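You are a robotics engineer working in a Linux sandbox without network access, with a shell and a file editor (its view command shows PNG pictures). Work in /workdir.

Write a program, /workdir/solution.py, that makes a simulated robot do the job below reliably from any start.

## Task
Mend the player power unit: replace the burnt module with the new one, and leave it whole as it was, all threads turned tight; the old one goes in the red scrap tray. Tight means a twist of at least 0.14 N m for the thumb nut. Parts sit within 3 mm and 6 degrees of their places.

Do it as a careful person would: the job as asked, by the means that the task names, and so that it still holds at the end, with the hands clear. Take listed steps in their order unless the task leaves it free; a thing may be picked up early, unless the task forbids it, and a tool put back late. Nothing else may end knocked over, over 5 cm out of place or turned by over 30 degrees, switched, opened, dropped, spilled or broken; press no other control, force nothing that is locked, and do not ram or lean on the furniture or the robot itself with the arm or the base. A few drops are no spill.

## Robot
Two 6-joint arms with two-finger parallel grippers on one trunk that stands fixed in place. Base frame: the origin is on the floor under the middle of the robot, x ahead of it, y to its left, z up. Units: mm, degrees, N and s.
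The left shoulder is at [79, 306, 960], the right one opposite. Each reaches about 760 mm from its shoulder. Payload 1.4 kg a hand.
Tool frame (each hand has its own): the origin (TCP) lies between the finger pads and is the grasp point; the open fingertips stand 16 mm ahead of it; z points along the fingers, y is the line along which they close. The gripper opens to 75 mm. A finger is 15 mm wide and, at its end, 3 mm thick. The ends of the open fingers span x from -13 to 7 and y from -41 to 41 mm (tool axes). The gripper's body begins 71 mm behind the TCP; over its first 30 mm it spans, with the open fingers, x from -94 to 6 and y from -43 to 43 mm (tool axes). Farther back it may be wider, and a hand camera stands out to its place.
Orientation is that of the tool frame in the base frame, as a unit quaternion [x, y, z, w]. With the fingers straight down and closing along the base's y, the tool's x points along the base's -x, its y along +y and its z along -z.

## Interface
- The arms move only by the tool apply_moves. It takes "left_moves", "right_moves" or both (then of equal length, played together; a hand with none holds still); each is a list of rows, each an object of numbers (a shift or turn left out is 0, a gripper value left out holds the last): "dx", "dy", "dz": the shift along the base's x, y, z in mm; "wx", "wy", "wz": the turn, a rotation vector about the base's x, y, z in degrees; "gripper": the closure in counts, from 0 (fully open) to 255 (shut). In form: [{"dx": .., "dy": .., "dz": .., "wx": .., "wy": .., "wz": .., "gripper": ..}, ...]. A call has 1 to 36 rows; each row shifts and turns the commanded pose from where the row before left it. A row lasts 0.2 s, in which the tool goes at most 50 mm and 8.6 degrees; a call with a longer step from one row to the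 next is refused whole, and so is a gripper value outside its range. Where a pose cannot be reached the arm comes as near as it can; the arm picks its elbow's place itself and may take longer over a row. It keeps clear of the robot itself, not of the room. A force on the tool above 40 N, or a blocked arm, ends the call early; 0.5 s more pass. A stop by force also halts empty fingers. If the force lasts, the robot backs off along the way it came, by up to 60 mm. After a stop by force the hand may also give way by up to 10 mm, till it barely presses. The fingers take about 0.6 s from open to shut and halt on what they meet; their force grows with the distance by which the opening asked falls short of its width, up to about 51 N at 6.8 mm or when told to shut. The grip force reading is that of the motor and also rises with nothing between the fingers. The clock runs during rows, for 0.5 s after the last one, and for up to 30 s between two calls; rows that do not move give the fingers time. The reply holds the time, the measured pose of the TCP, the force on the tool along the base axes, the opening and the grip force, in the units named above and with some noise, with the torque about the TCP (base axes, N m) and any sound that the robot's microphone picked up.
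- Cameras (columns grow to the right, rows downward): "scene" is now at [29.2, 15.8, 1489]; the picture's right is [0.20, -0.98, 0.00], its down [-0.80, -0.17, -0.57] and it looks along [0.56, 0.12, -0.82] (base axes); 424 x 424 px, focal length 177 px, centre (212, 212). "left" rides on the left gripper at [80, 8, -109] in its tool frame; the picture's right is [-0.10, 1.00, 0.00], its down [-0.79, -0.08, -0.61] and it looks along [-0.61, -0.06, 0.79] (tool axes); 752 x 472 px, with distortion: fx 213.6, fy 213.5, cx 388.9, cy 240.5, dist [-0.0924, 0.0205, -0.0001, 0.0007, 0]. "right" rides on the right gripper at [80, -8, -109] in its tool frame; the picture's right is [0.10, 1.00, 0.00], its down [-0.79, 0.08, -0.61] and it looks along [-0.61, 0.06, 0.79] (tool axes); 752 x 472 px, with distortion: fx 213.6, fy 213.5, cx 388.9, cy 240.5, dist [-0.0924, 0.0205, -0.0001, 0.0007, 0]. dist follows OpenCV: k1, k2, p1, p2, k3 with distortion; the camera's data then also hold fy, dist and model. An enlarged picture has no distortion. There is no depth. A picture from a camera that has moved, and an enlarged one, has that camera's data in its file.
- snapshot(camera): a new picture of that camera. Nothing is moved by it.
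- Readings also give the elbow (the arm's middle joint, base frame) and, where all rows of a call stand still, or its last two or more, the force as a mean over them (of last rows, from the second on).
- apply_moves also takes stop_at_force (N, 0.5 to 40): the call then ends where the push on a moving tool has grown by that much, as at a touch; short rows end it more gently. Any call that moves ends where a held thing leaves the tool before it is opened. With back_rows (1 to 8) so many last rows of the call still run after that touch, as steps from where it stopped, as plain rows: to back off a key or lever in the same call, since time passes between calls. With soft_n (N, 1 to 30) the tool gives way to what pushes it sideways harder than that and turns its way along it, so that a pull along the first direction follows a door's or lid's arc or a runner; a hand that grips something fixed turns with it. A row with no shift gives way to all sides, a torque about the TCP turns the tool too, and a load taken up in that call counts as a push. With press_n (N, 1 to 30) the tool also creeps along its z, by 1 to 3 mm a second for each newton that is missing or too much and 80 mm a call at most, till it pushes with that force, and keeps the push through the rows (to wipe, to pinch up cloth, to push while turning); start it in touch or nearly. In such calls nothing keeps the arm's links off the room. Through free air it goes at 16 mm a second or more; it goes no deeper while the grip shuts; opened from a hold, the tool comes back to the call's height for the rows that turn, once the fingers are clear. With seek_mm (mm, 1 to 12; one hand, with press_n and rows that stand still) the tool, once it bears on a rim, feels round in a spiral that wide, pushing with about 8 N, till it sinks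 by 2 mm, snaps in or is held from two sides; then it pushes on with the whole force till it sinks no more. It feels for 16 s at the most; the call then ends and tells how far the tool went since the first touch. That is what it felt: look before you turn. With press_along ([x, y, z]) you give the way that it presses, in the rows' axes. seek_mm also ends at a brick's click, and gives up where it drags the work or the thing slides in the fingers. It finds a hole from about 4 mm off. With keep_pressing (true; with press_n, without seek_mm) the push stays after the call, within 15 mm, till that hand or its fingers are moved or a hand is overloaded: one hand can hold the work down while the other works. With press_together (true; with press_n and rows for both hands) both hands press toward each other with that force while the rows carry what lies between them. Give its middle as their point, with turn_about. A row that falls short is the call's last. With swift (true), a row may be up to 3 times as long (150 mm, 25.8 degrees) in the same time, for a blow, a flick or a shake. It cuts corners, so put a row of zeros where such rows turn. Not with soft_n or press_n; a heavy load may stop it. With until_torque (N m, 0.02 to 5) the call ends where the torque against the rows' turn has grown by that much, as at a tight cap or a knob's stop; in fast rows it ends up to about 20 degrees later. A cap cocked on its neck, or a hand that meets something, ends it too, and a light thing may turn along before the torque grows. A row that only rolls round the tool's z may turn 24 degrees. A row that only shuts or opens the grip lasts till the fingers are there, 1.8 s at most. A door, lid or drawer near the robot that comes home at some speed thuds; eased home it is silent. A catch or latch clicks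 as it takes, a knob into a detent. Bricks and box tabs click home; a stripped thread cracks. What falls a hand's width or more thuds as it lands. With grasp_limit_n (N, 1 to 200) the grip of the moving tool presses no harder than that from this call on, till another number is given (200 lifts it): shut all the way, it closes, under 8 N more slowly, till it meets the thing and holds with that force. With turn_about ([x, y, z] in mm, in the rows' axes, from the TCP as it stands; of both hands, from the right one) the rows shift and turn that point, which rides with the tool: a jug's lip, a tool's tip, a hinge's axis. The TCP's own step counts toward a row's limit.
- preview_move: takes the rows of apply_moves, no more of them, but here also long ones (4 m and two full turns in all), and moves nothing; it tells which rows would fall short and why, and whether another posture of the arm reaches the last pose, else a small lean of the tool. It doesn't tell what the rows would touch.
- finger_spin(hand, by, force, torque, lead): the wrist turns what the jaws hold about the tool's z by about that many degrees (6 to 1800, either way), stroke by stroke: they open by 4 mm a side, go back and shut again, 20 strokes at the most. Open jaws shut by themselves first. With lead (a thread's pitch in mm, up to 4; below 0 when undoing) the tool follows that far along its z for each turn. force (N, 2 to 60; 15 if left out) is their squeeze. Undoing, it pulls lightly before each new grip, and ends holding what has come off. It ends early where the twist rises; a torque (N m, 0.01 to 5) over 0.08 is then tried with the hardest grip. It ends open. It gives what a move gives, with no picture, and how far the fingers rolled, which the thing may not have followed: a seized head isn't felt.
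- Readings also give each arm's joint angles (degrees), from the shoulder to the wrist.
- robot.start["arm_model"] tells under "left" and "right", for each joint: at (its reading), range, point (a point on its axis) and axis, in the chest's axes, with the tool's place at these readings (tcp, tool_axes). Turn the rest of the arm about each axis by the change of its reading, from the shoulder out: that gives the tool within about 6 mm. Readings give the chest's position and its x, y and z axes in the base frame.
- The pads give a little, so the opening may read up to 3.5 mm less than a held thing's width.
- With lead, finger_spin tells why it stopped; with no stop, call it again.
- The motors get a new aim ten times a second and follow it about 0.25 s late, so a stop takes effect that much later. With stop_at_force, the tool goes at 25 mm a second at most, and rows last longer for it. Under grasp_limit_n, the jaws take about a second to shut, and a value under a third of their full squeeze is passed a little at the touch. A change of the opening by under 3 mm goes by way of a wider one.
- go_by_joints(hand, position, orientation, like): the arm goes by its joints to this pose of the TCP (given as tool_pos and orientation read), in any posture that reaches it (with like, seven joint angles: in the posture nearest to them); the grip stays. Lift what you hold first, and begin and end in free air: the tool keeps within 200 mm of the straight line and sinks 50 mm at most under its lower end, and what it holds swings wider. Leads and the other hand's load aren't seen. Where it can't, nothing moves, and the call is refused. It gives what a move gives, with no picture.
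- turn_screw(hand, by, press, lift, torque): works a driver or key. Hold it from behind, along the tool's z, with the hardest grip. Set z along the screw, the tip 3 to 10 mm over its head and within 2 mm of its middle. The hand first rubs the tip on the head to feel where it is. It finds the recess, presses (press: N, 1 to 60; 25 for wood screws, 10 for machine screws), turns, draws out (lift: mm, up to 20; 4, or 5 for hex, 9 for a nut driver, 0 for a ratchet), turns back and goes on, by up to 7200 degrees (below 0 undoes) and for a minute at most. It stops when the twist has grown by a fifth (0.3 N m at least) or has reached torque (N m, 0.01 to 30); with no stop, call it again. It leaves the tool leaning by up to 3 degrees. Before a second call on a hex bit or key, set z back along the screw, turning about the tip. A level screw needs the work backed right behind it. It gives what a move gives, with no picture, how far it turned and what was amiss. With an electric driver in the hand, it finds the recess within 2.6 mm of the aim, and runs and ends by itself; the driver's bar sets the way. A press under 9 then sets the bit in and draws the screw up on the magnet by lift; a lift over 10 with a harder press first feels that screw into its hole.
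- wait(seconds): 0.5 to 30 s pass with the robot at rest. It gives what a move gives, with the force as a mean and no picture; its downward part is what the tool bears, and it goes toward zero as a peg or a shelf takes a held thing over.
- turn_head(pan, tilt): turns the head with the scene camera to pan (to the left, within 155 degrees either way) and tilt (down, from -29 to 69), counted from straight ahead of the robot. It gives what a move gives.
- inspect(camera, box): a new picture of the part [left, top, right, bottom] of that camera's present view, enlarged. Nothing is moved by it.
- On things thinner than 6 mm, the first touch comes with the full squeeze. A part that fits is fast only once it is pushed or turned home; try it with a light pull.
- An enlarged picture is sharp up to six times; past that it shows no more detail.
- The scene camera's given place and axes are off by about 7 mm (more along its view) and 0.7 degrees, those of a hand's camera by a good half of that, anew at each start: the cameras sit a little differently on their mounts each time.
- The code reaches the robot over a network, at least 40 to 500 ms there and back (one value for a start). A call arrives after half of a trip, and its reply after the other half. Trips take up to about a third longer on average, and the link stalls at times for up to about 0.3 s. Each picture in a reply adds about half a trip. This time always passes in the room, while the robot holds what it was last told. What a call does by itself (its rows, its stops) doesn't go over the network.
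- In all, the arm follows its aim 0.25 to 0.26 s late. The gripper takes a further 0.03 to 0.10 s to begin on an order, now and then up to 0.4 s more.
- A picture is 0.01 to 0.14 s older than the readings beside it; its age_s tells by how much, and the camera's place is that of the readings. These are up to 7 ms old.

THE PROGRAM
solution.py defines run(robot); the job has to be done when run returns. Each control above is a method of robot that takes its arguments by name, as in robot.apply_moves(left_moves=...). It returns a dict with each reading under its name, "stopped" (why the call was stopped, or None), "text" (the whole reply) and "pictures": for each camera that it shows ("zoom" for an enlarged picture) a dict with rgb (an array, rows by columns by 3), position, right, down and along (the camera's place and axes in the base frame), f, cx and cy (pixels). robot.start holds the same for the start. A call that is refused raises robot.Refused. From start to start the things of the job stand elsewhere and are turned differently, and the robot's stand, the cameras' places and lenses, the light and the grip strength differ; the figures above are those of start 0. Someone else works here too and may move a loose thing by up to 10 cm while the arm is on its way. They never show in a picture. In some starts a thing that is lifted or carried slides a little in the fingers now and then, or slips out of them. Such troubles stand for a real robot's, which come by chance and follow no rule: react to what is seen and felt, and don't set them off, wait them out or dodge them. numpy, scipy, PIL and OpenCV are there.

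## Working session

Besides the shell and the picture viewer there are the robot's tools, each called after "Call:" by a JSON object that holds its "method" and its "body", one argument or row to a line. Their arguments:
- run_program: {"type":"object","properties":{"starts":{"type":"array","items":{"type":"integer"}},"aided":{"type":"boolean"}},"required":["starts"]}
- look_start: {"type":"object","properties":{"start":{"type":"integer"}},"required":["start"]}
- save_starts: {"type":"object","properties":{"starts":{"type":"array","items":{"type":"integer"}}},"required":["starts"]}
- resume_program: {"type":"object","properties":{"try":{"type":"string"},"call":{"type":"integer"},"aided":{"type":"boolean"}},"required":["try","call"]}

Start 0 reads:
t: 0.0
left_tool_pos: [331.0, 400.4, 974.7]
left_orientation: [0.003, 1.0, 0.001, -0.001]
left_contact_force: [-0.6, -0.1, 0.3]
left_ft_torque: [-0.02, 0.01, 0.01]
left_opening: 74.9
left_gripper_force: 0.0
left_joint angles: [-17.6, 12.8, 0.0, 91.6, 75.7, 90.2, -17.9]
left_elbow: [133.8, 322.1, 1219.4]
right_tool_pos: [271.7, -12.6, 974.6]
right_orientation: [-0.002, 1.0, 0.0, -0.002]
right_contact_force: [-1.1, -0.4, 0.3]
right_ft_torque: [0.04, -0.04, 0.01]
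right_opening: 75.0
right_gripper_force: 0.0
right_joint angles: [48.3, 25.5, 0.0, 74.5, 80.1, 89.8, 48.0]
right_elbow: [148.6, -200.6, 1199.0]
chest position: [-0.1, 0.2, 960.0]
chest axes: [[1.0, -0.0002, 0.0], [0.0002, 1.0, 0.0], [0.0, 0.0, 1.0]]
head pan, tilt: [11.8, 55.0]
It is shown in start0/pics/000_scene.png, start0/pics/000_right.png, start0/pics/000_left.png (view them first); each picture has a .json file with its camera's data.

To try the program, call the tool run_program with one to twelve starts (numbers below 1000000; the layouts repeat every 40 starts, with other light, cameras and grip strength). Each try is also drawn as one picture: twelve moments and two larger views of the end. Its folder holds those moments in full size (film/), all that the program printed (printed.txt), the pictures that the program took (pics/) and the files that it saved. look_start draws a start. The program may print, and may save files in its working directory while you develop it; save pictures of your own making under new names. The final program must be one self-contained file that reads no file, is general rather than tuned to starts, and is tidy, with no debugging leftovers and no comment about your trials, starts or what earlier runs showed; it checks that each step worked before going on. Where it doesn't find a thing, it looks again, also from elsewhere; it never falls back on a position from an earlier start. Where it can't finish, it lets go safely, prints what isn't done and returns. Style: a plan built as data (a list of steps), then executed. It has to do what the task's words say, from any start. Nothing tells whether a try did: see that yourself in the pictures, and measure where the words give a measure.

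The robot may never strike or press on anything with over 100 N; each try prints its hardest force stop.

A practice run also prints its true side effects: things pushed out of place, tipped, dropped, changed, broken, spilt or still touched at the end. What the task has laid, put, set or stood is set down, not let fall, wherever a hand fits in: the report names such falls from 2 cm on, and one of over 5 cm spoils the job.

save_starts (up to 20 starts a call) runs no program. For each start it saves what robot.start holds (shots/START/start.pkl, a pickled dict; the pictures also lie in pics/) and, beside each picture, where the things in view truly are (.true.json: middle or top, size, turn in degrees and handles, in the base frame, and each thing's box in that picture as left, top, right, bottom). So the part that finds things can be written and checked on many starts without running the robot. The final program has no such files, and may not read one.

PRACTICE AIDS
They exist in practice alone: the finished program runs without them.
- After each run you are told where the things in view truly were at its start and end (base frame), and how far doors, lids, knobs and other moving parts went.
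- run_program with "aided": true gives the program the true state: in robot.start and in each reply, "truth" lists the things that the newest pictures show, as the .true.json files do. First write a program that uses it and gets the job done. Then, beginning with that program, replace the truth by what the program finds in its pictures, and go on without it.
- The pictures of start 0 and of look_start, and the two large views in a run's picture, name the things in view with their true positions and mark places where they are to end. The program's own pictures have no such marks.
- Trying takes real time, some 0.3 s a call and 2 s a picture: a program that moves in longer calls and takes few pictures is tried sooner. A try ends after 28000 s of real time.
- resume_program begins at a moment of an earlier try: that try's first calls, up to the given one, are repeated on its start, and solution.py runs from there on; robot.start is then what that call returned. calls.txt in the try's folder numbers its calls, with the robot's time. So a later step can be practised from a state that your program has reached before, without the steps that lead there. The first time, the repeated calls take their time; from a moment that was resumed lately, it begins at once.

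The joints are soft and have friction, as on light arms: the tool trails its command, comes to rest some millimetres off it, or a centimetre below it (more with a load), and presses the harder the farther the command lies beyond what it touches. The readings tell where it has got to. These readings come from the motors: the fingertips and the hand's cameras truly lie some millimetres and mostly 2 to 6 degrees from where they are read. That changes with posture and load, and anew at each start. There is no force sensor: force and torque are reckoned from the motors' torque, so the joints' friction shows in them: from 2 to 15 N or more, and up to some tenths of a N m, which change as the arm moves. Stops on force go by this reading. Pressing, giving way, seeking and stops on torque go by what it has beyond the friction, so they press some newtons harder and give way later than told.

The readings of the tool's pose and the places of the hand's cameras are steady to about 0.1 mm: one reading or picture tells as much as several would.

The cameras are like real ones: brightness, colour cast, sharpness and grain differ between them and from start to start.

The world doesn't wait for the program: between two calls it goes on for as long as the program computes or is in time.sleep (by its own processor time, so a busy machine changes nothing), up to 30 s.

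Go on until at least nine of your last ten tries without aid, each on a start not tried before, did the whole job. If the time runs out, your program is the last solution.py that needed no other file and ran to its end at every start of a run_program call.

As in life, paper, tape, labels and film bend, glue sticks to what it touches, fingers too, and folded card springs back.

```bash
cd /workdir; ls -laR . | head -50; cat start0/pics/*.json; nproc; free -g
```

```text
.:
total 16
drwxr-xr-x  4 agent agent 4096 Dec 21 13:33 .
drwxr-xr-x 22 root  root  4096 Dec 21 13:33 ..
drwxr-xr-x  2 agent agent 4096 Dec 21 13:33 pics
drwxr-xr-x  3 agent agent 4096 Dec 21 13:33 start0

./pics:
total 8
drwxr-xr-x 2 agent agent 4096 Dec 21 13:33 .
drwxr-xr-x 4 agent agent 4096 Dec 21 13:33 ..

./start0:
total 12
drwxr-xr-x 3 agent agent 4096 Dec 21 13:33 .
drwxr-xr-x 4 agent agent 4096 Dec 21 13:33 ..
drwxr-xr-x 2 agent agent 4096 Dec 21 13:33 pics

./start0/pics:
total 1116
drwxr-xr-x 2 agent agent   4096 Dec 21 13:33 .
drwxr-xr-x 3 agent agent   4096 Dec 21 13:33 ..
-rw-r--r-- 1 agent agent    274 Jan  1  1970 000_left.json
-rw-r--r-- 1 agent agent 430097 Jan  1  1970 000_left.png
-rw-r--r-- 1 agent agent    272 Jan  1  1970 000_right.json
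-rw-r--r-- 1 agent agent 430593 Jan  1  1970 000_right.png
-rw-r--r-- 1 agent agent    194 Jan  1  1970 000_scene.json
-rw-r--r-- 1 agent agent 253816 Jan  1  1970 000_scene.png
{"position": [250.4, 408.4, 1084.1], "right": [0.104, 0.9946, 0.0018], "down": [0.7874, -0.0834, 0.6109], "along": [0.6077, -0.062, -0.7918], "f": 213.6, "cx": 388.9, "cy": 240.5, "fy": 213.5, "dist": [-0.0924, 0.0205, -0.0001, 0.0007, 0], "model": "radial", "age_s": 0.034}{"position": [191.4, -20.7, 1084.5], "right": [-0.1012, 0.9949, 0.0004], "down": [0.7888, 0.08, 0.6095], "along": [0.6063, 0.062, -0.7928], "f": 213.6, "cx": 388.9, "cy": 240.5, "fy": 213.5, "dist": [-0.0924, 0.0205, -0.0001, 0.0007, 0], "model": "radial", "age_s": 0.033}{"position": [29.2, 15.8, 1489.0], "right": [0.2048, -0.9788, 0.0], "down": [-0.8015, -0.1677, -0.5739], "along": [0.5618, 0.1176, -0.8189], "f": 176.8, "cx": 212.0, "cy": 212.0, "age_s": 0.051}2
               total        used        free      shared  buff/cache   available
Mem:               3           0           3           0           0           3
Swap:              0           0           0
```

View /workdir/start0/pics/000_scene.png

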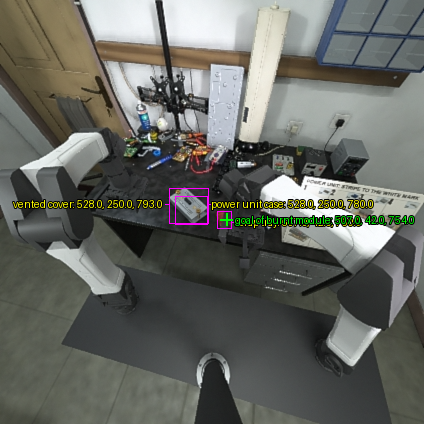

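View /workdir/start0/pics/000_right.png

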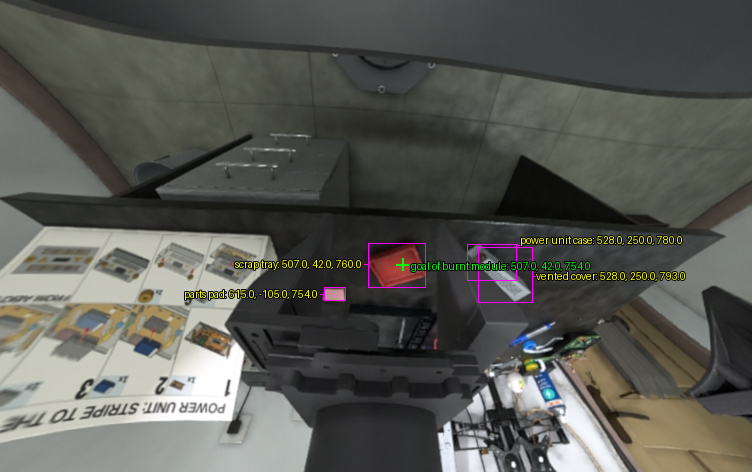

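View /workdir/start0/pics/000_left.png

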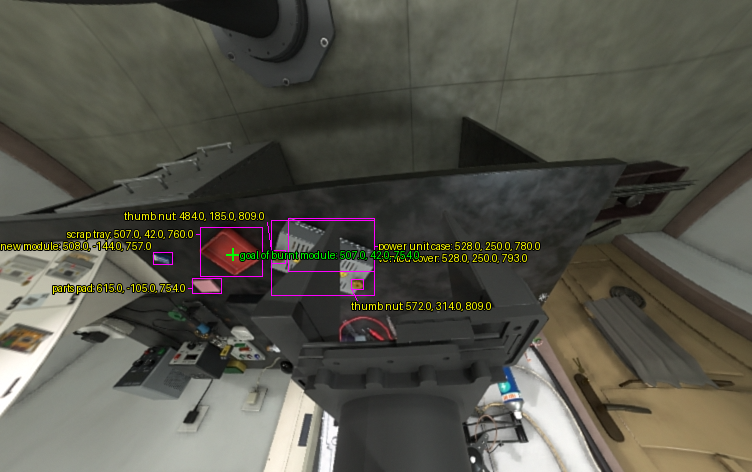

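Call:
{"method": "save_starts", "body": {
  "starts": [0,1,2,3,4,5,6,7,8,9,10,11,12,13,14,15,16,17,18,19]
}}

```text
shots/0: start.pkl, pics/000_scene.true.json, pics/000_right.true.json, pics/000_left.true.json
shots/1: start.pkl, pics/000_scene.true.json, pics/000_right.true.json, pics/000_left.true.json
shots/2: start.pkl, pics/000_scene.true.json, pics/000_right.true.json, pics/000_left.true.json
shots/3: start.pkl, pics/000_scene.true.json, pics/000_right.true.json, pics/000_left.true.json
shots/4: start.pkl, pics/000_scene.true.json, pics/000_right.true.json, pics/000_left.true.json
shots/5: start.pkl, pics/000_scene.true.json, pics/000_right.true.json, pics/000_left.true.json
shots/6: start.pkl, pics/000_scene.true.json, pics/000_right.true.json, pics/000_left.true.json
shots/7: start.pkl, pics/000_scene.true.json, pics/000_right.true.json, pics/000_left.true.json
shots/8: start.pkl, pics/000_scene.true.json, pics/000_right.true.json, pics/000_left.true.json
shots/9: start.pkl, pics/000_scene.true.json, pics/000_right.true.json, pics/000_left.true.json
shots/10: start.pkl, pics/000_scene.true.json, pics/000_right.true.json, pics/000_left.true.json
shots/11: start.pkl, pics/000_scene.true.json, pics/000_right.true.json, pics/000_left.true.json
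shots/12: start.pkl, pics/000_scene.true.json, pics/000_right.true.json, pics/000_left.true.json
shots/13: start.pkl, pics/000_scene.true.json, pics/000_right.true.json, pics/000_left.true.json
shots/14: start.pkl, pics/000_scene.true.json, pics/000_right.true.json, pics/000_left.true.json
shots/15: start.pkl, pics/000_scene.true.json, pics/000_right.true.json, pics/000_left.true.json
shots/16: start.pkl, pics/000_scene.true.json, pics/000_right.true.json, pics/000_left.true.json
shots/17: start.pkl, pics/000_scene.true.json, pics/000_right.true.json, pics/000_left.true.json
shots/18: start.pkl, pics/000_scene.true.json, pics/000_right.true.json, pics/000_left.true.json
shots/19: start.pkl, pics/000_scene.true.json, pics/000_right.true.json, pics/000_left.true.json
```

Call:
{"method": "look_start", "body": {
  "start": 1
}}

```text
t: 0.0
left_tool_pos: [311.9, 236.6, 974.6]
left_orientation: [0.001, 1.0, -0.002, -0.009]
left_contact_force: [0.3, 0.6, -0.9]
left_ft_torque: [-0.01, 0.01, -0.02]
left_opening: 75.0
left_gripper_force: 0.1
left_joint angles: [11.9, 7.5, 0.0, 98.0, 75.5, 89.6, 11.8]
left_elbow: [112.2, 289.0, 1223.2]
right_tool_pos: [271.0, -33.6, 974.6]
right_orientation: [-0.002, 1.0, 0.0, 0.001]
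right_contact_force: [0.0, -0.5, -0.1]
right_ft_torque: [-0.03, 0.01, -0.01]
right_opening: 75.2
right_gripper_force: 0.0
right_joint angles: [46.3, 21.5, 0.0, 80.2, 78.3, 90.0, 46.1]
right_elbow: [141.2, -216.2, 1204.6]
chest position: [-0.1, 0.1, 959.9]
chest axes: [[1.0, -0.0002, 0.0], [0.0002, 1.0, 0.0], [0.0, 0.0, 1.0]]
head pan, tilt: [10.1, 57.8]
pictures: runs/002_start1/pics/000_scene.png, runs/002_start1/pics/000_right.png, runs/002_start1/pics/000_left.png
```

```bash
cd /workdir; cat shots/0/pics/*.true.json; python3 -c "
import pickle
s=pickle.load(open('shots/0/start.pkl','rb'))
for k,v in s.items():
    if k=='pictures':
        for c,p in v.items(): print(c,{a:(b if a!='rgb' else b.shape) for a,b in p.items()})
    else: print(k,repr(v))
"; python3 -V; pip list 2>/dev/null
```

```text
{"time_s": 0.0, "things": [{"name": "power unit case", "centre": [528.0, 250.0, 780.0], "size": [176.0, 92.0, 61.0], "yaw": -125.0, "tilt": 0, "foot_top_z": [750.0, 811.0], "box": [288, 218, 374, 271]}, {"name": "vented cover", "centre": [528.0, 250.0, 793.0], "size": [176.0, 98.0, 54.0], "yaw": -125.0, "tilt": 0, "foot_top_z": [766.0, 820.0], "box": [271, 220, 374, 295]}, {"name": "new module", "centre": [508.0, -144.0, 757.0], "size": [32.0, 20.0, 14.0], "yaw": 54.0, "tilt": 0, "foot_top_z": [750.0, 764.0], "box": [153, 252, 172, 264]}, {"name": "thumb nut", "centre": [572.0, 314.0, 809.0], "size": [22.0, 21.0, 14.0], "yaw": -125.0, "tilt": 0, "foot_top_z": [802.0, 816.0], "box": [351, 279, 363, 289]}, {"name": "thumb nut", "centre": [484.0, 185.0, 809.0], "size": [22.0, 21.0, 14.0], "yaw": -125.0, "tilt": 0, "foot_top_z": [802.0, 816.0], "box": [271, 250, 285, 263]}, {"name": "red scrap tray", "top": [507.0, 42.0, 754.0], "size": [88.0, 78.0], "yaw": 117.0}, {"name": "scrap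 tray", "centre": [507.0, 42.0, 760.0], "size": [100.0, 90.0, 20.0], "yaw": 117.0, "tilt": 0, "foot_top_z": [750.0, 770.0], "box": [200, 227, 262, 276]}, {"name": "parts pad", "centre": [615.0, -105.0, 754.0], "size": [56.0, 44.0, 9.0], "yaw": -90.0, "tilt": 0, "foot_top_z": [750.0, 759.0], "box": [192, 278, 221, 293]}]}{"time_s": 0.0, "things": [{"name": "power unit case", "centre": [528.0, 250.0, 780.0], "size": [176.0, 92.0, 61.0], "yaw": -125.0, "tilt": 0, "foot_top_z": [750.0, 811.0], "box": [467, 244, 516, 280]}, {"name": "vented cover", "centre": [528.0, 250.0, 793.0], "size": [176.0, 98.0, 54.0], "yaw": -125.0, "tilt": 0, "foot_top_z": [766.0, 820.0], "box": [478, 247, 532, 302]}, {"name": "new module", "centre": [508.0, -144.0, 757.0], "size": [32.0, 20.0, 14.0], "yaw": 54.0, "tilt": 0, "foot_top_z": [750.0, 764.0]}, {"name": "thumb nut", "centre": [572.0, 314.0, 809.0], "size": [22.0, 21.0, 14.0], "yaw": -125.0, "tilt": 0, "foot_top_z": [802.0, 816.0]}, {"name": "thumb nut", "centre": [484.0, 185.0, 809.0], "size": [22.0, 21.0, 14.0], "yaw": -125.0, "tilt": 0, "foot_top_z": [802.0, 816.0]}, {"name": "red scrap tray", "top": [507.0, 42.0, 754.0], "size": [88.0, 78.0], "yaw": 117.0}, {"name": "scrap tray", "centre": [507.0, 42.0, 760.0], "size": [100.0, 90.0, 20.0], "yaw": 117.0, "tilt": 0, "foot_top_z": [750.0, 770.0], "box": [368, 243, 425, 287]}, {"name": "parts pad", "centre": [615.0, -105.0, 754.0], "size": [56.0, 44.0, 9.0], "yaw": -90.0, "tilt": 0, "foot_top_z": [750.0, 759.0], "box": [324, 287, 345, 300]}]}{"time_s": 0.0, "things": [{"name": "power unit case", "centre": [528.0, 250.0, 780.0], "size": [176.0, 92.0, 61.0], "yaw": -125.0, "tilt": 0, "foot_top_z": [750.0, 811.0], "box": [175, 196, 207, 224]}, {"name": "vented cover", "centre": [528.0, 250.0,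 793.0], "size": [176.0, 98.0, 54.0], "yaw": -125.0, "tilt": 0, "foot_top_z": [766.0, 820.0], "box": [169, 188, 208, 223]}, {"name": "new module", "centre": [508.0, -144.0, 757.0], "size": [32.0, 20.0, 14.0], "yaw": 54.0, "tilt": 0, "foot_top_z": [750.0, 764.0]}, {"name": "thumb nut", "centre": [572.0, 314.0, 809.0], "size": [22.0, 21.0, 14.0], "yaw": -125.0, "tilt": 0, "foot_top_z": [802.0, 816.0]}, {"name": "thumb nut", "centre": [484.0, 185.0, 809.0], "size": [22.0, 21.0, 14.0], "yaw": -125.0, "tilt": 0, "foot_top_z": [802.0, 816.0]}, {"name": "red scrap tray", "top": [507.0, 42.0, 754.0], "size": [88.0, 78.0], "yaw": 117.0}, {"name": "scrap tray", "centre": [507.0, 42.0, 760.0], "size": [100.0, 90.0, 20.0], "yaw": 117.0, "tilt": 0, "foot_top_z": [750.0, 770.0], "box": [217, 211, 231, 228]}, {"name": "parts pad", "centre": [615.0, -105.0, 754.0], "size": [56.0, 44.0, 9.0], "yaw": -90.0, "tilt": 0, "foot_top_z": [750.0, 759.0]}]}stopped None
text 't: 0.0\nleft_tool_pos: [331.0, 400.4, 974.7]\nleft_orientation: [0.003, 1.0, 0.001, -0.001]\nleft_contact_force: [-0.6, -0.1, 0.3]\nleft_ft_torque: [-0.02, 0.01, 0.01]\nleft_opening: 74.9\nleft_gripper_force: 0.0\nleft_joint angles: [-17.6, 12.8, 0.0, 91.6, 75.7, 90.2, -17.9]\nleft_elbow: [133.8, 322.1, 1219.4]\nright_tool_pos: [271.7, -12.6, 974.6]\nright_orientation: [-0.002, 1.0, 0.0, -0.002]\nright_contact_force: [-1.1, -0.4, 0.3]\nright_ft_torque: [0.04, -0.04, 0.01]\nright_opening: 75.0\nright_gripper_force: 0.0\nright_joint angles: [48.3, 25.5, 0.0, 74.5, 80.1, 89.8, 48.0]\nright_elbow: [148.6, -200.6, 1199.0]\nchest position: [-0.1, 0.2, 960.0]\nchest axes: [[1.0, -0.0002, 0.0], [0.0002, 1.0, 0.0], [0.0, 0.0, 1.0]]\nhead pan, tilt: [11.8, 55.0]'
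t 0.0
left_tool_pos [331.0, 400.4, 974.7]
left_orientation [0.003, 1.0, 0.001, -0.001]
left_contact_force [-0.6, -0.1, 0.3]
left_ft_torque [-0.02, 0.01, 0.01]
left_opening 74.9
left_gripper_force 0.0
left_joint angles [-17.6, 12.8, 0.0, 91.6, 75.7, 90.2, -17.9]
left_elbow [133.8, 322.1, 1219.4]
right_tool_pos [271.7, -12.6, 974.6]
right_orientation [-0.002, 1.0, 0.0, -0.002]
right_contact_force [-1.1, -0.4, 0.3]
right_ft_torque [0.04, -0.04, 0.01]
right_opening 75.0
right_gripper_force 0.0
right_joint angles [48.3, 25.5, 0.0, 74.5, 80.1, 89.8, 48.0]
right_elbow [148.6, -200.6, 1199.0]
chest position [-0.1, 0.2, 960.0]
chest axes [[1.0, -0.0002, 0.0], [0.0002, 1.0, 0.0], [0.0, 0.0, 1.0]]
head pan, tilt [11.8, 55.0]
scene {'position': array([  29.2,   15.8, 1489. ]), 'right': array([ 0.2048, -0.9788,  0.    ]), 'down': array([-0.8015, -0.1677, -0.5739]), 'along': array([ 0.5618,  0.1176, -0.8189]), 'f': 176.8, 'cx': 212.0, 'cy': 212.0, 'age_s': 0.051, 'rgb': (424, 424, 3)}
right {'position': array([ 191.4,  -20.7, 1084.5]), 'right': array([-1.012e-01,  9.949e-01,  4.000e-04]), 'down': array([0.7888, 0.08  , 0.6095]), 'along': array([ 0.6063,  0.062 , -0.7928]), 'f': 213.6, 'cx': 388.9, 'cy': 240.5, 'fy': 213.5, 'dist': array([-0.0924,  0.0205, -0.0001,  0.0007,  0.    ]), 'model': 'radial', 'age_s': 0.033, 'rgb': (472, 752, 3)}
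left {'position': array([ 250.4,  408.4, 1084.1]), 'right': array([0.104 , 0.9946, 0.0018]), 'down': array([ 0.7874, -0.0834,  0.6109]), 'along': array([ 0.6077, -0.062 , -0.7918]), 'f': 213.6, 'cx': 388.9, 'cy': 240.5, 'fy': 213.5, 'dist': array([-0.0924,  0.0205, -0.0001,  0.0007,  0.    ]), 'model': 'radial', 'age_s': 0.034, 'rgb': (472, 752, 3)}
arm_model {'left': {'at': [-17.57, 12.76, 0.0, 91.59, 75.67, 90.15, -17.9], 'range': [[-148.0, 173.0], [-88.0, 118.0], [0.0, 0.0], [2.0, 175.0], [-88.0, 88.0], [2.0, 178.0], [-118.0, 118.0]], 'point': [[60.0, 300.0, -40.9], [79.1, 306.0, 0.0], [79.1, 306.0, 0.0], [134.7, 323.6, 257.5], [375.1, 399.7, 254.9], [412.8, 411.7, 180.9], [375.1, 399.8, 145.6]], 'axis': [[0.0, 0.0, -1.0], [-0.3018, 0.9534, 0.0], [0.0, 0.0, 0.0], [-0.3018, 0.9534, 0.0], [-0.3018, 0.9534, 0.0], [0.9534, 0.3018, -0.0003], [0.0011, -0.0024, 1.0]], 'slides': [False, False, False, False, False, False, False], 'tcp': [330.9, 400.4, 14.7], 'tool_axes': [[-1.0, 0.0058, 0.0011], [0.0058, 1.0, 0.0024], [-0.0011, 0.0024, -1.0]]}, 'right': {'at': [48.3, 25.5, 0.0, 74.5, 80.09, 89.84, 48.03], 'range': [[-148.0, 173.0], [-88.0, 118.0], [0.0, 0.0], [2.0, 175.0], [-88.0, 88.0], [2.0, 178.0], [-118.0, 118.0]], 'point': [[60.0, -300.0, -40.9], [73.3, -285.1, 0.0], [73.3, -285.1, 0.0], [148.9, -200.2, 238.3], [316.3, -12.3, 254.8], [342.6, 17.1, 180.8], [316.2, -12.4, 145.5]], 'axis': [[0.0, 0.0, 1.0], [-0.7466, 0.6653, 0.0], [0.0, 0.0, 0.0], [-0.7466, 0.6653, 0.0], [-0.7466, 0.6653, 0.0], [-0.6653, -0.7466, 0.0015], [-0.0031, 0.0007, -1.0]], 'slides': [False, False, False, False, False, False, False], 'tcp': [271.8, -12.5, 14.7], 'tool_axes': [[-1.0, -0.0046, 0.0031], [-0.0046, 1.0, 0.0007], [-0.0031, 0.0007, -1.0]]}}
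Python 3.13.15
```

Call:
{"method": "save_starts", "body": {
  "starts": [20,21,22,23,24,25,26,27,28,29,30,31,32,33,34,35,36,37,38,39]
}}

```text
shots/20: start.pkl, pics/000_scene.true.json, pics/000_right.true.json, pics/000_left.true.json
shots/21: start.pkl, pics/000_scene.true.json, pics/000_right.true.json, pics/000_left.true.json
shots/22: start.pkl, pics/000_scene.true.json, pics/000_right.true.json, pics/000_left.true.json
shots/23: start.pkl, pics/000_scene.true.json, pics/000_right.true.json, pics/000_left.true.json
shots/24: start.pkl, pics/000_scene.true.json, pics/000_right.true.json, pics/000_left.true.json
shots/25: start.pkl, pics/000_scene.true.json, pics/000_right.true.json, pics/000_left.true.json
shots/26: start.pkl, pics/000_scene.true.json, pics/000_right.true.json, pics/000_left.true.json
shots/27: start.pkl, pics/000_scene.true.json, pics/000_right.true.json, pics/000_left.true.json
shots/28: start.pkl, pics/000_scene.true.json, pics/000_right.true.json, pics/000_left.true.json
shots/29: start.pkl, pics/000_scene.true.json, pics/000_right.true.json, pics/000_left.true.json
shots/30: start.pkl, pics/000_scene.true.json, pics/000_right.true.json, pics/000_left.true.json
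shots/31: start.pkl, pics/000_scene.true.json, pics/000_right.true.json, pics/000_left.true.json
shots/32: start.pkl, pics/000_scene.true.json, pics/000_right.true.json, pics/000_left.true.json
shots/33: start.pkl, pics/000_scene.true.json, pics/000_right.true.json, pics/000_left.true.json
shots/34: start.pkl, pics/000_scene.true.json, pics/000_right.true.json, pics/000_left.true.json
shots/35: start.pkl, pics/000_scene.true.json, pics/000_right.true.json, pics/000_left.true.json
shots/36: start.pkl, pics/000_scene.true.json, pics/000_right.true.json, pics/000_left.true.json
shots/37: start.pkl, pics/000_scene.true.json, pics/000_right.true.json, pics/000_left.true.json
shots/38: start.pkl, pics/000_scene.true.json, pics/000_right.true.json, pics/000_left.true.json
shots/39: start.pkl, pics/000_scene.true.json, pics/000_right.true.json, pics/000_left.true.json
```

View /workdir/runs/002_start1/pics/000_scene.png

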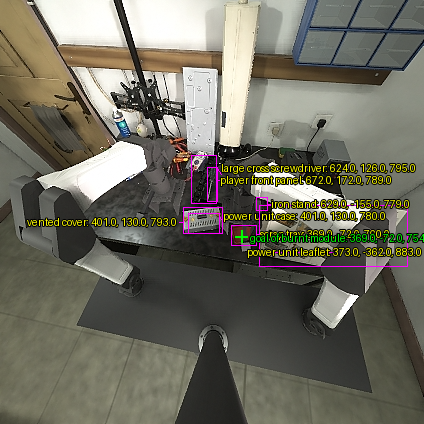

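View /workdir/runs/002_start1/pics/000_left.png

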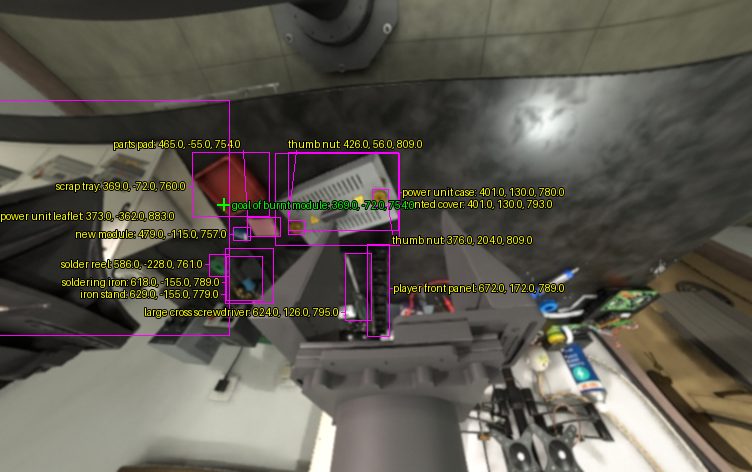

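```bash
cd /workdir; cat > tab.py <<'E'
import json,glob,pickle
for s in range(40):
    th={}
    for f in sorted(glob.glob(f'shots/{s}/pics/*.true.json')):
        for t in json.load(open(f))['things']:
            key=(t['name'],tuple(t.get('centre',t.get('top'))))
            th[key]=t
    st=pickle.load(open(f'shots/{s}/start.pkl','rb'))
    print('---',s,st['left_tool_pos'],st['right_tool_pos'],st['head pan, tilt'],st['chest position'])
    print('   '+'; '.join(f"{k[0]} {[int(x) for x in k[1]]} y{t['yaw']:.0f}" + (f" s{[int(x) for x in t['size']]}" if s<3 or k[0] not in ('thumb nut','scrap tray') else '') for k,t in th.items() if k[0] not in ('red scrap tray',)))
E
python3 tab.py
```

```text
--- 0 [331.0, 400.4, 974.7] [271.7, -12.6, 974.6] [11.8, 55.0] [-0.1, 0.2, 960.0]
   power unit case [528, 250, 780] y-125 s[176, 92, 61]; vented cover [528, 250, 793] y-125 s[176, 98, 54]; new module [508, -144, 757] y54 s[32, 20, 14]; thumb nut [572, 314, 809] y-125 s[22, 21, 14]; thumb nut [484, 185, 809] y-125 s[22, 21, 14]; scrap tray [507, 42, 760] y117 s[100, 90, 20]; parts pad [615, -105, 754] y-90 s[56, 44, 9]
--- 1 [311.9, 236.6, 974.6] [271.0, -33.6, 974.6] [10.1, 57.8] [-0.1, 0.1, 959.9]
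   power unit case [401, 130, 780] y-71 s[176, 92, 61]; heat sink [389, 147, 781] y-71 s[37, 25, 13]; vented cover [401, 130, 793] y-71 s[176, 98, 54]; new module [479, -115, 757] y-117 s[32, 20, 14]; thumb nut [376, 204, 809] y-71 s[22, 21, 14]; thumb nut [426, 56, 809] y-71 s[22, 21, 14]; scrap tray [369, -72, 760] y-71 s[100, 90, 20]; parts pad [465, -55, 754] y-90 s[56, 44, 9]; power unit leaflet [373, -362, 883] y-92 s[420, 193, 265]; soldering iron [618, -155, 789] y0 s[191, 16, 16]; player front panel [672, 172, 789] y-5 s[355, 40, 18]; solder reel [586, -228, 761] y0 s[69, 48, 23]; large cross screwdriver [624, 126, 795] y-178 s[240, 34, 29]; iron stand [629, -155, 779] y-90 s[60, 198, 57]
--- 2 [258.0, 86.8, 1025.2] [302.2, -141.2, 974.9] [-18.4, 54.8] [0.1, 0.1, 959.9]
   power unit case [440, -10, 780] y-77 s[176, 92, 61]; vented cover [440, -9, 793] y-77 s[176, 98, 54]; new module [483, -153, 757] y-136 s[32, 20, 14]; thumb nut [422, 66, 809] y-77 s[22, 21, 14]; thumb nut [458, -85, 809] y-77 s[22, 21, 14]; scrap tray [390, -225, 760] y-90 s[100, 90, 20]; parts pad [515, -205, 754] y-90 s[56, 44, 9]; power unit leaflet [406, -509, 883] y-90 s[420, 193, 265]
--- 3 [285.6, 174.3, 1005.8] [255.1, -99.2, 1015.8] [-5.3, 55.8] [-0.1, -0.1, 960.1]
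   power unit case [471, 64, 780] y-81 s[176, 92, 61]; heat sink [462, 83, 781] y-81 s[37, 25, 13]; vented cover [471, 64, 793] y-81 s[176, 98, 54]; new module [590, 48, 757] y-103 s[32, 20, 14]; thumb nut [459, 141, 809] y-81; thumb nut [483, -13, 809] y-81; scrap tray [490, -125, 760] y-90; power unit leaflet [520, -417, 883] y-89 s[420, 193, 265]; parts pad [615, -105, 754] y-90 s[56, 44, 9]
--- 4 [330.5, 213.4, 974.9] [264.4, -63.1, 974.1] [4.8, 56.8] [0.0, -0.1, 959.9]
   power unit case [479, 111, 780] y-123 s[176, 92, 61]; heat sink [485, 131, 781] y-123 s[37, 25, 13]; vented cover [479, 111, 793] y-123 s[176, 98, 54]; new module [572, -168, 757] y180 s[32, 20, 14]; thumb nut [522, 176, 809] y-123; thumb nut [437, 46, 809] y-123; scrap tray [467, -128, 760] y-66; parts pad [565, -105, 754] y-90 s[56, 44, 9]
--- 5 [314.1, 240.0, 976.1] [270.7, -37.2, 974.6] [6.3, 62.0] [0.2, -0.1, 960.1]
   power unit case [395, 135, 780] y-99 s[176, 92, 61]; heat sink [392, 155, 781] y-99 s[37, 25, 13]; vented cover [395, 135, 793] y-99 s[176, 98, 54]; new module [496, -90, 757] y46 s[32, 20, 14]; thumb nut [407, 212, 809] y-99; thumb nut [382, 58, 809] y-99; scrap tray [365, -46, 760] y-121; parts pad [465, -55, 754] y-90 s[56, 44, 9]; power unit leaflet [382, -354, 883] y-93 s[420, 193, 265]; soldering iron [618, -155, 789] y0 s[191, 16, 16]; player front panel [672, 172, 789] y-5 s[355, 40, 18]; solder reel [586, -228, 761] y0 s[69, 48, 23]; large cross screwdriver [624, 126, 795] y-178 s[240, 34, 29]; iron stand [629, -155, 779] y-90 s[60, 198, 57]
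--- 6 [233.3, 491.7, 973.8] [269.3, -40.3, 974.9] [-0.7, 57.9] [-0.2, -0.0, 960.2]
   power unit case [486, 116, 780] y-107 s[176, 92, 61]; vented cover [486, 116, 793] y-107 s[176, 98, 54]; new module [544, -161, 757] y-145 s[32, 20, 14]; thumb nut [508, 191, 809] y-107; thumb nut [463, 42, 809] y-107; scrap tray [440, -125, 760] y-90; parts pad [565, -105, 754] y-90 s[56, 44, 9]; power unit leaflet [474, -406, 883] y-90 s[420, 193, 265]
--- 7 [304.8, 136.3, 975.0] [309.4, -126.7, 974.9] [7.4, 57.3] [0.1, -0.2, 959.9]
   power unit case [486, 68, 780] y-108 s[176, 92, 61]; heat sink [486, 88, 781] y-108 s[37, 25, 13]; vented cover [486, 68, 793] y-108 s[176, 98, 54]; new module [600, 120, 757] y178 s[32, 20, 14]; thumb nut [510, 142, 809] y-108; thumb nut [462, -7, 809] y-108; scrap tray [490, -125, 760] y-90; parts pad [615, -105, 754] y-90 s[56, 44, 9]; power unit leaflet [535, -421, 883] y-91 s[420, 193, 265]
--- 8 [323.6, 225.5, 974.4] [263.8, -72.1, 1003.7] [5.4, 53.5] [0.1, 0.1, 960.0]
   power unit case [476, 143, 780] y-102 s[176, 92, 61]; heat sink [475, 164, 781] y-102 s[37, 25, 13]; vented cover [476, 143, 793] y-102 s[176, 98, 54]; new module [582, 72, 757] y-93 s[32, 20, 14]; thumb nut [492, 220, 809] y-102; thumb nut [461, 67, 809] y-102; scrap tray [440, -75, 760] y-90; power unit leaflet [472, -357, 883] y-86 s[420, 193, 265]; parts pad [565, -55, 754] y-90 s[56, 44, 9]
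--- 9 [312.1, 115.1, 975.3] [309.9, -124.6, 974.6] [-9.9, 49.7] [-0.0, 0.1, 960.0]
   power unit case [492, 25, 780] y-120 s[176, 92, 61]; heat sink [496, 45, 781] y-120 s[37, 25, 13]; vented cover [492, 25, 793] y-120 s[176, 98, 54]; new module [575, -270, 757] y-110 s[32, 20, 14]; thumb nut [531, 93, 809] y-120; thumb nut [453, -43, 809] y-120; scrap tray [440, -225, 760] y-90; parts pad [565, -205, 754] y-90 s[56, 44, 9]
--- 10 [298.4, 154.1, 974.5] [264.3, -60.5, 974.7] [3.7, 60.6] [-0.2, 0.0, 960.0]
   power unit case [415, 98, 780] y-73 s[176, 92, 61]; heat sink [403, 115, 781] y-73 s[37, 25, 13]; vented cover [415, 98, 793] y-73 s[176, 98, 54]; new module [507, -43, 757] y-23 s[32, 20, 14]; thumb nut [392, 173, 809] y-73; thumb nut [437, 23, 809] y-73; scrap tray [403, -83, 760] y150; parts pad [515, -105, 754] y-90 s[56, 44, 9]; power unit leaflet [432, -390, 883] y-87 s[420, 193, 265]; soldering iron [668, -205, 789] y0 s[191, 16, 16]
--- 11 [255.3, 96.2, 1018.3] [286.5, -170.0, 1004.7] [-13.7, 59.7] [0.1, 0.1, 960.0]
   power unit case [454, -6, 780] y-88 s[176, 92, 61]; heat sink [447, 14, 781] y-88 s[37, 25, 13]; vented cover [454, -6, 793] y-88 s[176, 98, 54]; new module [464, -190, 757] y-71 s[32, 20, 14]; thumb nut [450, 72, 809] y-88; thumb nut [457, -84, 809] y-88; scrap tray [390, -175, 760] y-90; parts pad [515, -155, 754] y-90 s[56, 44, 9]; power unit leaflet [432, -463, 883] y-87 s[420, 193, 265]; soldering iron [667, -255, 789] y0 s[191, 16, 16]; solder reel [636, -328, 761] y0 s[69, 48, 23]
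--- 12 [356.3, 229.8, 974.9] [255.6, -94.6, 1028.5] [-5.8, 50.4] [-0.2, 0.1, 960.0]
   power unit case [473, 96, 780] y-131 s[176, 92, 61]; heat sink [481, 115, 781] y-131 s[37, 25, 13]; vented cover [473, 96, 793] y-131 s[176, 98, 54]; new module [442, -121, 757] y-123 s[32, 20, 14]; thumb nut [524, 155, 809] y-131; thumb nut [421, 38, 809] y-131; scrap tray [440, -225, 760] y-90; parts pad [565, -205, 754] y-90 s[56, 44, 9]
--- 13 [225.1, 499.2, 973.2] [271.3, -34.1, 974.7] [12.4, 57.0] [-0.1, -0.0, 960.0]
   power unit case [537, 145, 780] y-116 s[176, 92, 61]; vented cover [537, 145, 793] y-116 s[176, 98, 54]; new module [569, -106, 757] y78 s[32, 20, 14]; thumb nut [503, 75, 809] y-116; scrap tray [490, -75, 760] y-90; parts pad [615, -55, 754] y-90 s[56, 44, 9]
--- 14 [345.9, 291.5, 974.5] [267.3, -58.7, 974.5] [2.9, 62.6] [-0.0, -0.0, 960.0]
   power unit case [389, 142, 780] y-69 s[176, 92, 61]; heat sink [376, 159, 781] y-69 s[37, 25, 13]; vented cover [389, 142, 793] y-69 s[176, 98, 54]; new module [353, 7, 757] y-32 s[32, 20, 14]; thumb nut [360, 215, 809] y-69; thumb nut [417, 70, 809] y-69; scrap tray [340, -75, 760] y-90; parts pad [465, -55, 754] y-90 s[56, 44, 9]; power unit leaflet [388, -351, 883] y-90 s[420, 193, 265]; soldering iron [618, -155, 789] y0 s[191, 16, 16]; player front panel [672, 172, 789] y-5 s[355, 40, 18]; solder reel [586, -228, 761] y0 s[69, 48, 23]; large cross screwdriver [624, 126, 795] y-178 s[240, 34, 29]; steel rule [711, 278, 751] y-172 s[100, 18, 1]; iron stand [629, -155, 779] y-90 s[60, 198, 57]
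--- 15 [282.9, 426.9, 997.8] [272.3, 5.3, 975.0] [22.0, 56.4] [0.1, -0.0, 959.9]
   power unit case [485, 339, 780] y-112 s[176, 92, 61]; heat sink [487, 360, 781] y-112 s[37, 25, 13]; vented cover [485, 339, 793] y-112 s[176, 98, 54]; new module [497, -53, 763] y-28 s[32, 20, 14]; thumb nut [514, 411, 809] y-112; thumb nut [455, 267, 809] y-112; scrap tray [443, 109, 760] y149; parts pad [528, -51, 754] y-92 s[56, 44, 9]; power unit leaflet [489, -318, 883] y-91 s[420, 193, 265]
--- 16 [315.4, 107.7, 975.2] [307.6, -129.6, 975.0] [-6.4, 56.1] [-0.0, -0.1, 959.9]
   power unit case [518, 32, 780] y-113 s[176, 92, 61]; heat sink [520, 53, 781] y-113 s[37, 25, 13]; vented cover [518, 32, 793] y-113 s[176, 98, 54]; new module [607, -105, 757] y46 s[32, 20, 14]; thumb nut [549, 104, 809] y-113; thumb nut [487, -39, 809] y-113; scrap tray [524, -158, 760] y-1; parts pad [615, -155, 754] y-90 s[56, 44, 9]; power unit leaflet [524, -458, 883] y-93 s[420, 193, 265]
--- 17 [362.4, 237.0, 974.6] [308.5, -125.5, 975.1] [-8.9, 50.9] [0.2, -0.2, 960.0]
   power unit case [437, 72, 780] y-113 s[176, 92, 61]; heat sink [439, 92, 781] y-113 s[37, 25, 13]; vented cover [437, 72, 793] y-113 s[176, 98, 54]; new module [444, -79, 757] y46 s[32, 20, 14]; thumb nut [468, 143, 809] y-113; thumb nut [406, 0, 809] y-113; scrap tray [440, -175, 760] y-90; parts pad [565, -155, 754] y-90 s[56, 44, 9]; power unit leaflet [485, -468, 883] y-92 s[420, 193, 265]; soldering iron [717, -255, 789] y0 s[191, 16, 16]
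--- 18 [305.7, 317.8, 974.3] [273.4, -1.5, 974.8] [14.0, 56.9] [0.0, -0.1, 960.0]
   power unit case [461, 189, 780] y-52 s[176, 92, 61]; heat sink [444, 201, 781] y-52 s[37, 25, 13]; vented cover [461, 189, 793] y-52 s[176, 98, 54]; new module [476, 53, 757] y-172 s[32, 20, 14]; thumb nut [413, 251, 809] y-52; scrap tray [468, -31, 760] y-167; parts pad [565, -55, 754] y-90 s[56, 44, 9]; power unit leaflet [476, -328, 883] y-95 s[420, 193, 265]
--- 19 [258.9, 297.3, 1032.3] [273.0, -28.8, 974.8] [17.4, 55.1] [-0.0, -0.2, 960.1]
   power unit case [552, 275, 780] y-108 s[176, 92, 61]; vented cover [552, 275, 793] y-108 s[176, 98, 54]; new module [493, 66, 757] y108 s[32, 20, 14]; thumb nut [576, 349, 809] y-108; thumb nut [528, 201, 809] y-108; scrap tray [490, -75, 760] y-90; parts pad [615, -55, 754] y-90 s[56, 44, 9]; power unit leaflet [539, -375, 883] y-90 s[420, 193, 265]
--- 20 [333.3, 209.7, 975.1] [268.1, -50.8, 974.5] [-6.4, 58.9] [0.3, -0.0, 960.0]
   power unit case [488, 102, 780] y-71 s[176, 92, 61]; vented cover [488, 102, 793] y-71 s[176, 98, 54]; new module [438, -220, 757] y113 s[32, 20, 14]; thumb nut [463, 176, 809] y-71; thumb nut [513, 28, 809] y-71; scrap tray [468, -124, 760] y95; parts pad [565, -155, 754] y-90 s[56, 44, 9]
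--- 21 [283.0, 275.6, 1008.5] [271.8, -11.6, 974.9] [12.4, 56.7] [-0.0, -0.1, 959.9]
   power unit case [487, 196, 780] y-58 s[176, 92, 61]; heat sink [472, 210, 781] y-58 s[37, 25, 13]; vented cover [487, 196, 793] y-58 s[176, 98, 54]; new module [559, 57, 757] y159 s[32, 20, 14]; thumb nut [446, 262, 809] y-58; scrap tray [452, -26, 760] y-23; parts pad [565, -55, 754] y-90 s[56, 44, 9]; power unit leaflet [481, -319, 883] y-89 s[420, 193, 265]
--- 22 [298.4, 150.6, 1016.5] [298.7, -149.2, 998.7] [-4.5, 58.0] [0.0, 0.1, 960.1]
   power unit case [476, 56, 780] y-44 s[176, 92, 61]; heat sink [458, 65, 781] y-44 s[37, 25, 13]; vented cover [476, 56, 793] y-44 s[176, 98, 54]; new module [513, -88, 757] y160 s[32, 20, 14]; thumb nut [420, 110, 809] y-44; scrap tray [440, -175, 760] y-90; parts pad [565, -155, 754] y-90 s[56, 44, 9]; power unit leaflet [482, -468, 883] y-89 s[420, 193, 265]
--- 23 [302.5, 252.7, 1031.6] [271.9, -21.9, 974.4] [8.6, 57.0] [-0.1, 0.0, 959.9]
   power unit case [474, 182, 780] y-39 s[176, 92, 61]; vented cover [474, 182, 793] y-39 s[176, 98, 54]; new module [536, -120, 757] y75 s[32, 20, 14]; thumb nut [414, 231, 809] y-39; thumb nut [535, 133, 809] y-39; scrap tray [440, -75, 760] y-90; parts pad [565, -55, 754] y-90 s[56, 44, 9]; power unit leaflet [489, -375, 883] y-90 s[420, 193, 265]
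--- 24 [338.5, 204.1, 974.5] [270.2, -45.4, 974.9] [8.2, 58.5] [0.1, 0.1, 959.9]
   power unit case [458, 148, 780] y-90 s[176, 92, 61]; heat sink [452, 168, 781] y-90 s[37, 25, 13]; vented cover [458, 148, 793] y-90 s[176, 98, 54]; new module [443, 12, 757] y-66 s[32, 20, 14]; thumb nut [458, 226, 809] y-90; thumb nut [458, 70, 809] y-90; scrap tray [440, -125, 760] y-90; parts pad [565, -105, 754] y-90 s[56, 44, 9]; power unit leaflet [469, -407, 883] y-89 s[420, 193, 265]
--- 25 [260.2, 462.7, 1015.8] [250.8, -101.2, 1024.0] [-11.2, 50.2] [-0.2, 0.1, 959.9]
   power unit case [414, 43, 780] y-83 s[176, 92, 61]; vented cover [414, 43, 793] y-83 s[176, 98, 54]; new module [542, -243, 760] y-130 s[32, 20, 14]; thumb nut [404, 121, 809] y-83; thumb nut [424, -34, 809] y-83; scrap tray [414, -193, 760] y51; parts pad [514, -204, 754] y-90 s[56, 44, 9]
--- 26 [293.8, 160.4, 975.1] [264.4, -75.6, 1009.2] [-0.1, 57.4] [-0.1, 0.1, 960.2]
   power unit case [476, 95, 780] y-58 s[176, 92, 61]; vented cover [476, 95, 793] y-58 s[176, 98, 54]; new module [564, -66, 757] y102 s[32, 20, 14]; thumb nut [435, 161, 809] y-58; thumb nut [518, 28, 809] y-58; scrap tray [446, -108, 760] y15; parts pad [565, -155, 754] y-90 s[56, 44, 9]
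--- 27 [313.8, 420.8, 974.9] [271.2, 23.4, 974.5] [21.7, 59.1] [0.1, -0.1, 960.1]
   power unit case [451, 294, 780] y-70 s[176, 92, 61]; vented cover [451, 294, 793] y-70 s[176, 98, 54]; new module [464, 141, 757] y73 s[32, 20, 14]; thumb nut [424, 367, 809] y-70; thumb nut [477, 221, 809] y-70; scrap tray [397, -35, 760] y7; parts pad [515, -55, 754] y-90 s[56, 44, 9]; power unit leaflet [420, -326, 883] y-92 s[420, 193, 265]
--- 28 [286.4, 270.8, 974.5] [272.3, 21.5, 974.1] [11.3, 59.4] [-0.2, 0.1, 959.9]
   power unit case [429, 250, 780] y-68 s[176, 92, 61]; heat sink [416, 266, 781] y-68 s[37, 25, 13]; vented cover [429, 250, 793] y-68 s[176, 98, 54]; new module [505, 30, 757] y-93 s[32, 20, 14]; thumb nut [400, 322, 809] y-68; thumb nut [458, 178, 809] y-68; scrap tray [399, -91, 760] y25; parts pad [515, -105, 754] y-90 s[56, 44, 9]
--- 29 [322.5, 226.9, 974.6] [263.8, -72.3, 975.0] [8.1, 57.3] [0.0, -0.2, 960.0]
   power unit case [436, 122, 780] y-78 s[176, 92, 61]; heat sink [426, 140, 781] y-78 s[37, 25, 13]; vented cover [436, 122, 793] y-78 s[176, 98, 54]; new module [533, -149, 760] y16 s[32, 20, 14]; thumb nut [419, 198, 809] y-78; thumb nut [453, 46, 809] y-78; scrap tray [429, -64, 760] y-92; parts pad [515, -104, 754] y-90 s[56, 44, 9]; power unit leaflet [413, -400, 883] y-91 s[420, 193, 265]; soldering iron [668, -205, 789] y0 s[191, 16, 16]
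--- 30 [301.7, 143.6, 1007.9] [308.0, -126.2, 974.9] [-9.3, 57.7] [0.1, 0.1, 960.0]
   power unit case [495, 26, 780] y-98 s[176, 92, 61]; heat sink [492, 46, 781] y-98 s[37, 25, 13]; vented cover [495, 26, 793] y-98 s[176, 98, 54]; new module [395, -140, 757] y-173 s[32, 20, 14]; thumb nut [506, 103, 809] y-98; thumb nut [484, -51, 809] y-98; scrap tray [440, -225, 760] y-90; parts pad [565, -205, 754] y-90 s[56, 44, 9]
--- 31 [300.1, 147.6, 974.8] [301.4, -141.9, 975.0] [-7.2, 61.6] [-0.0, -0.0, 960.0]
   power unit case [372, 48, 780] y-61 s[176, 92, 61]; heat sink [357, 63, 781] y-61 s[37, 25, 13]; vented cover [372, 48, 793] y-61 s[176, 98, 54]; new module [479, -88, 757] y-95 s[32, 20, 14]; thumb nut [334, 117, 809] y-61; thumb nut [410, -20, 809] y-61; scrap tray [340, -175, 760] y-90; parts pad [465, -155, 754] y-90 s[56, 44, 9]; power unit leaflet [360, -460, 883] y-88 s[420, 193, 265]; soldering iron [617, -255, 789] y0 s[191, 16, 16]; solder reel [586, -328, 761] y0 s[69, 48, 23]; iron stand [629, -255, 779] y-90 s[60, 198, 57]; player front panel [672, 72, 789] y-5 s[355, 40, 18]; large cross screwdriver [624, 26, 795] y-178 s[240, 34, 29]
--- 32 [279.4, 180.9, 1024.7] [271.7, -26.2, 974.5] [-7.3, 53.4] [-0.0, -0.1, 960.0]
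   power unit case [416, 130, 780] y-98 s[176, 92, 61]; heat sink [413, 150, 781] y-98 s[37, 25, 13]; vented cover [416, 130, 793] y-98 s[176, 98, 54]; new module [482, -110, 762] y-131 s[32, 20, 14]; thumb nut [428, 207, 809] y-98; thumb nut [405, 52, 809] y-98; scrap tray [376, -61, 760] y-115; parts pad [512, -87, 754] y-117 s[56, 44, 9]
--- 33 [290.4, 163.9, 1003.2] [309.6, -124.6, 973.5] [0.8, 54.9] [0.0, -0.0, 960.1]
   power unit case [530, 52, 780] y-75 s[176, 92, 61]; vented cover [530, 52, 793] y-75 s[176, 98, 54]; new module [624, -123, 766] y164 s[32, 20, 14]; thumb nut [510, 128, 809] y-75; thumb nut [550, -23, 809] y-75; scrap tray [490, -175, 760] y-90; parts pad [613, -133, 754] y-96 s[56, 44, 9]; power unit leaflet [516, -466, 883] y-94 s[420, 193, 265]
--- 34 [300.7, 143.6, 975.1] [311.7, -116.7, 975.0] [1.9, 54.1] [0.2, -0.2, 959.8]
   power unit case [521, 98, 780] y-88 s[176, 92, 61]; heat sink [515, 118, 781] y-88 s[37, 25, 13]; vented cover [521, 98, 793] y-88 s[176, 98, 54]; new module [651, 7, 757] y101 s[32, 20, 14]; thumb nut [519, 176, 809] y-88; thumb nut [523, 20, 809] y-88; scrap tray [540, -75, 760] y-90; power unit leaflet [568, -359, 883] y-92 s[420, 193, 265]; parts pad [665, -55, 754] y-90 s[56, 44, 9]
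--- 35 [307.5, 338.4, 974.7] [270.7, 24.3, 974.5] [16.9, 59.0] [-0.1, 0.0, 959.8]
   power unit case [427, 232, 780] y-73 s[176, 92, 61]; heat sink [416, 249, 781] y-73 s[37, 25, 13]; vented cover [427, 232, 793] y-73 s[176, 98, 54]; new module [383, -119, 757] y-68 s[32, 20, 14]; thumb nut [405, 307, 809] y-73; thumb nut [449, 157, 809] y-73; scrap tray [393, 41, 760] y122; parts pad [515, -55, 754] y-90 s[56, 44, 9]; power unit leaflet [415, -371, 883] y-90 s[420, 193, 265]; soldering iron [668, -155, 789] y0 s[191, 16, 16]
--- 36 [319.8, 230.9, 975.1] [270.9, -37.0, 974.7] [10.1, 54.1] [-0.1, 0.2, 960.0]
   power unit case [521, 217, 780] y-80 s[176, 92, 61]; heat sink [512, 235, 781] y-80 s[37, 25, 13]; vented cover [521, 217, 793] y-80 s[176, 98, 54]; new module [652, 96, 757] y165 s[32, 20, 14]; thumb nut [508, 293, 809] y-80; thumb nut [535, 140, 809] y-80; scrap tray [570, -34, 760] y165
--- 37 [313.7, 241.5, 1028.6] [273.2, 0.4, 974.8] [10.3, 55.5] [-0.0, 0.1, 960.0]
   power unit case [485, 203, 780] y-107 s[176, 92, 61]; vented cover [485, 203, 793] y-107 s[176, 98, 54]; new module [538, -157, 757] y-3 s[32, 20, 14]; thumb nut [508, 277, 809] y-107; scrap tray [562, -42, 760] y-119; parts pad [615, -155, 754] y-90 s[56, 44, 9]
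--- 38 [334.2, 209.1, 974.5] [263.8, -70.8, 1007.5] [5.5, 59.8] [-0.1, 0.2, 960.0]
   power unit case [436, 130, 780] y-89 s[176, 92, 61]; heat sink [430, 150, 781] y-89 s[37, 25, 13]; vented cover [436, 130, 793] y-89 s[176, 98, 54]; new module [473, -117, 757] y153 s[32, 20, 14]; thumb nut [435, 208, 809] y-89; thumb nut [438, 52, 809] y-89; scrap tray [390, -75, 760] y-90; parts pad [515, -55, 754] y-90 s[56, 44, 9]; power unit leaflet [427, -366, 883] y-91 s[420, 193, 265]; player front panel [722, 172, 789] y-5 s[355, 40, 18]; soldering iron [668, -155, 789] y0 s[191, 16, 16]; large cross screwdriver [674, 126, 795] y-178 s[240, 34, 29]
--- 39 [309.9, 243.4, 1017.6] [272.3, -14.1, 975.0] [15.4, 60.4] [0.0, -0.1, 960.0]
   power unit case [405, 164, 780] y-117 s[176, 92, 61]; heat sink [409, 185, 781] y-117 s[37, 25, 13]; vented cover [405, 164, 793] y-117 s[176, 98, 54]; new module [454, 29, 757] y-44 s[32, 20, 14]; thumb nut [440, 234, 809] y-117; thumb nut [370, 94, 809] y-117; scrap tray [390, -75, 760] y-90; parts pad [515, -55, 754] y-90 s[56, 44, 9]; power unit leaflet [439, -375, 883] y-90 s[420, 193, 265]; soldering iron [668, -155, 789] y0 s[191, 16, 16]
```

```bash
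cd /workdir; cat > solution.py <<'E'
import numpy as np
from PIL import Image
def save(r,name):
    for c,p in r['pictures'].items():
        Image.fromarray(p['rgb']).save(f'{name}_{c}.png')
        print(name,c,{k:(v if k!='rgb' else v.shape) for k,v in p.items()})
def run(robot):
    print(robot.start.keys())
    print(robot.start.get('truth'))
    print([m for m in dir(robot) if not m.startswith('__')])
    r=robot.inspect(camera='right',box=[0,200,280,460]); save(r,'a'); print(r['text'])
    r=robot.inspect(camera='right',box=[0,220,140,340]); save(r,'b')
    r=robot.inspect(camera='right',box=[130,220,270,340]); save(r,'c')
    r=robot.inspect(camera='right',box=[0,300,140,440]); save(r,'d')
    r=robot.inspect(camera='right',box=[120,300,260,440]); save(r,'e')
    r=robot.inspect(camera='scene',box=[155,170,225,240]); save(r,'f')
    r=robot.apply_moves(right_moves=[dict(dx=0,dy=-40,dz=15)]*8,left_moves=[dict(dx=0,dy=0,dz=15)]*8); print(r['text'], r.keys(), r['pictures'].keys())
    r=robot.snapshot(camera='right'); save(r,'g')
    r=robot.snapshot(camera='scene'); save(r,'h')
    r=robot.inspect(camera='scene',box=[140,140,280,280]); save(r,'i')
E
```

```text
(no output)
```

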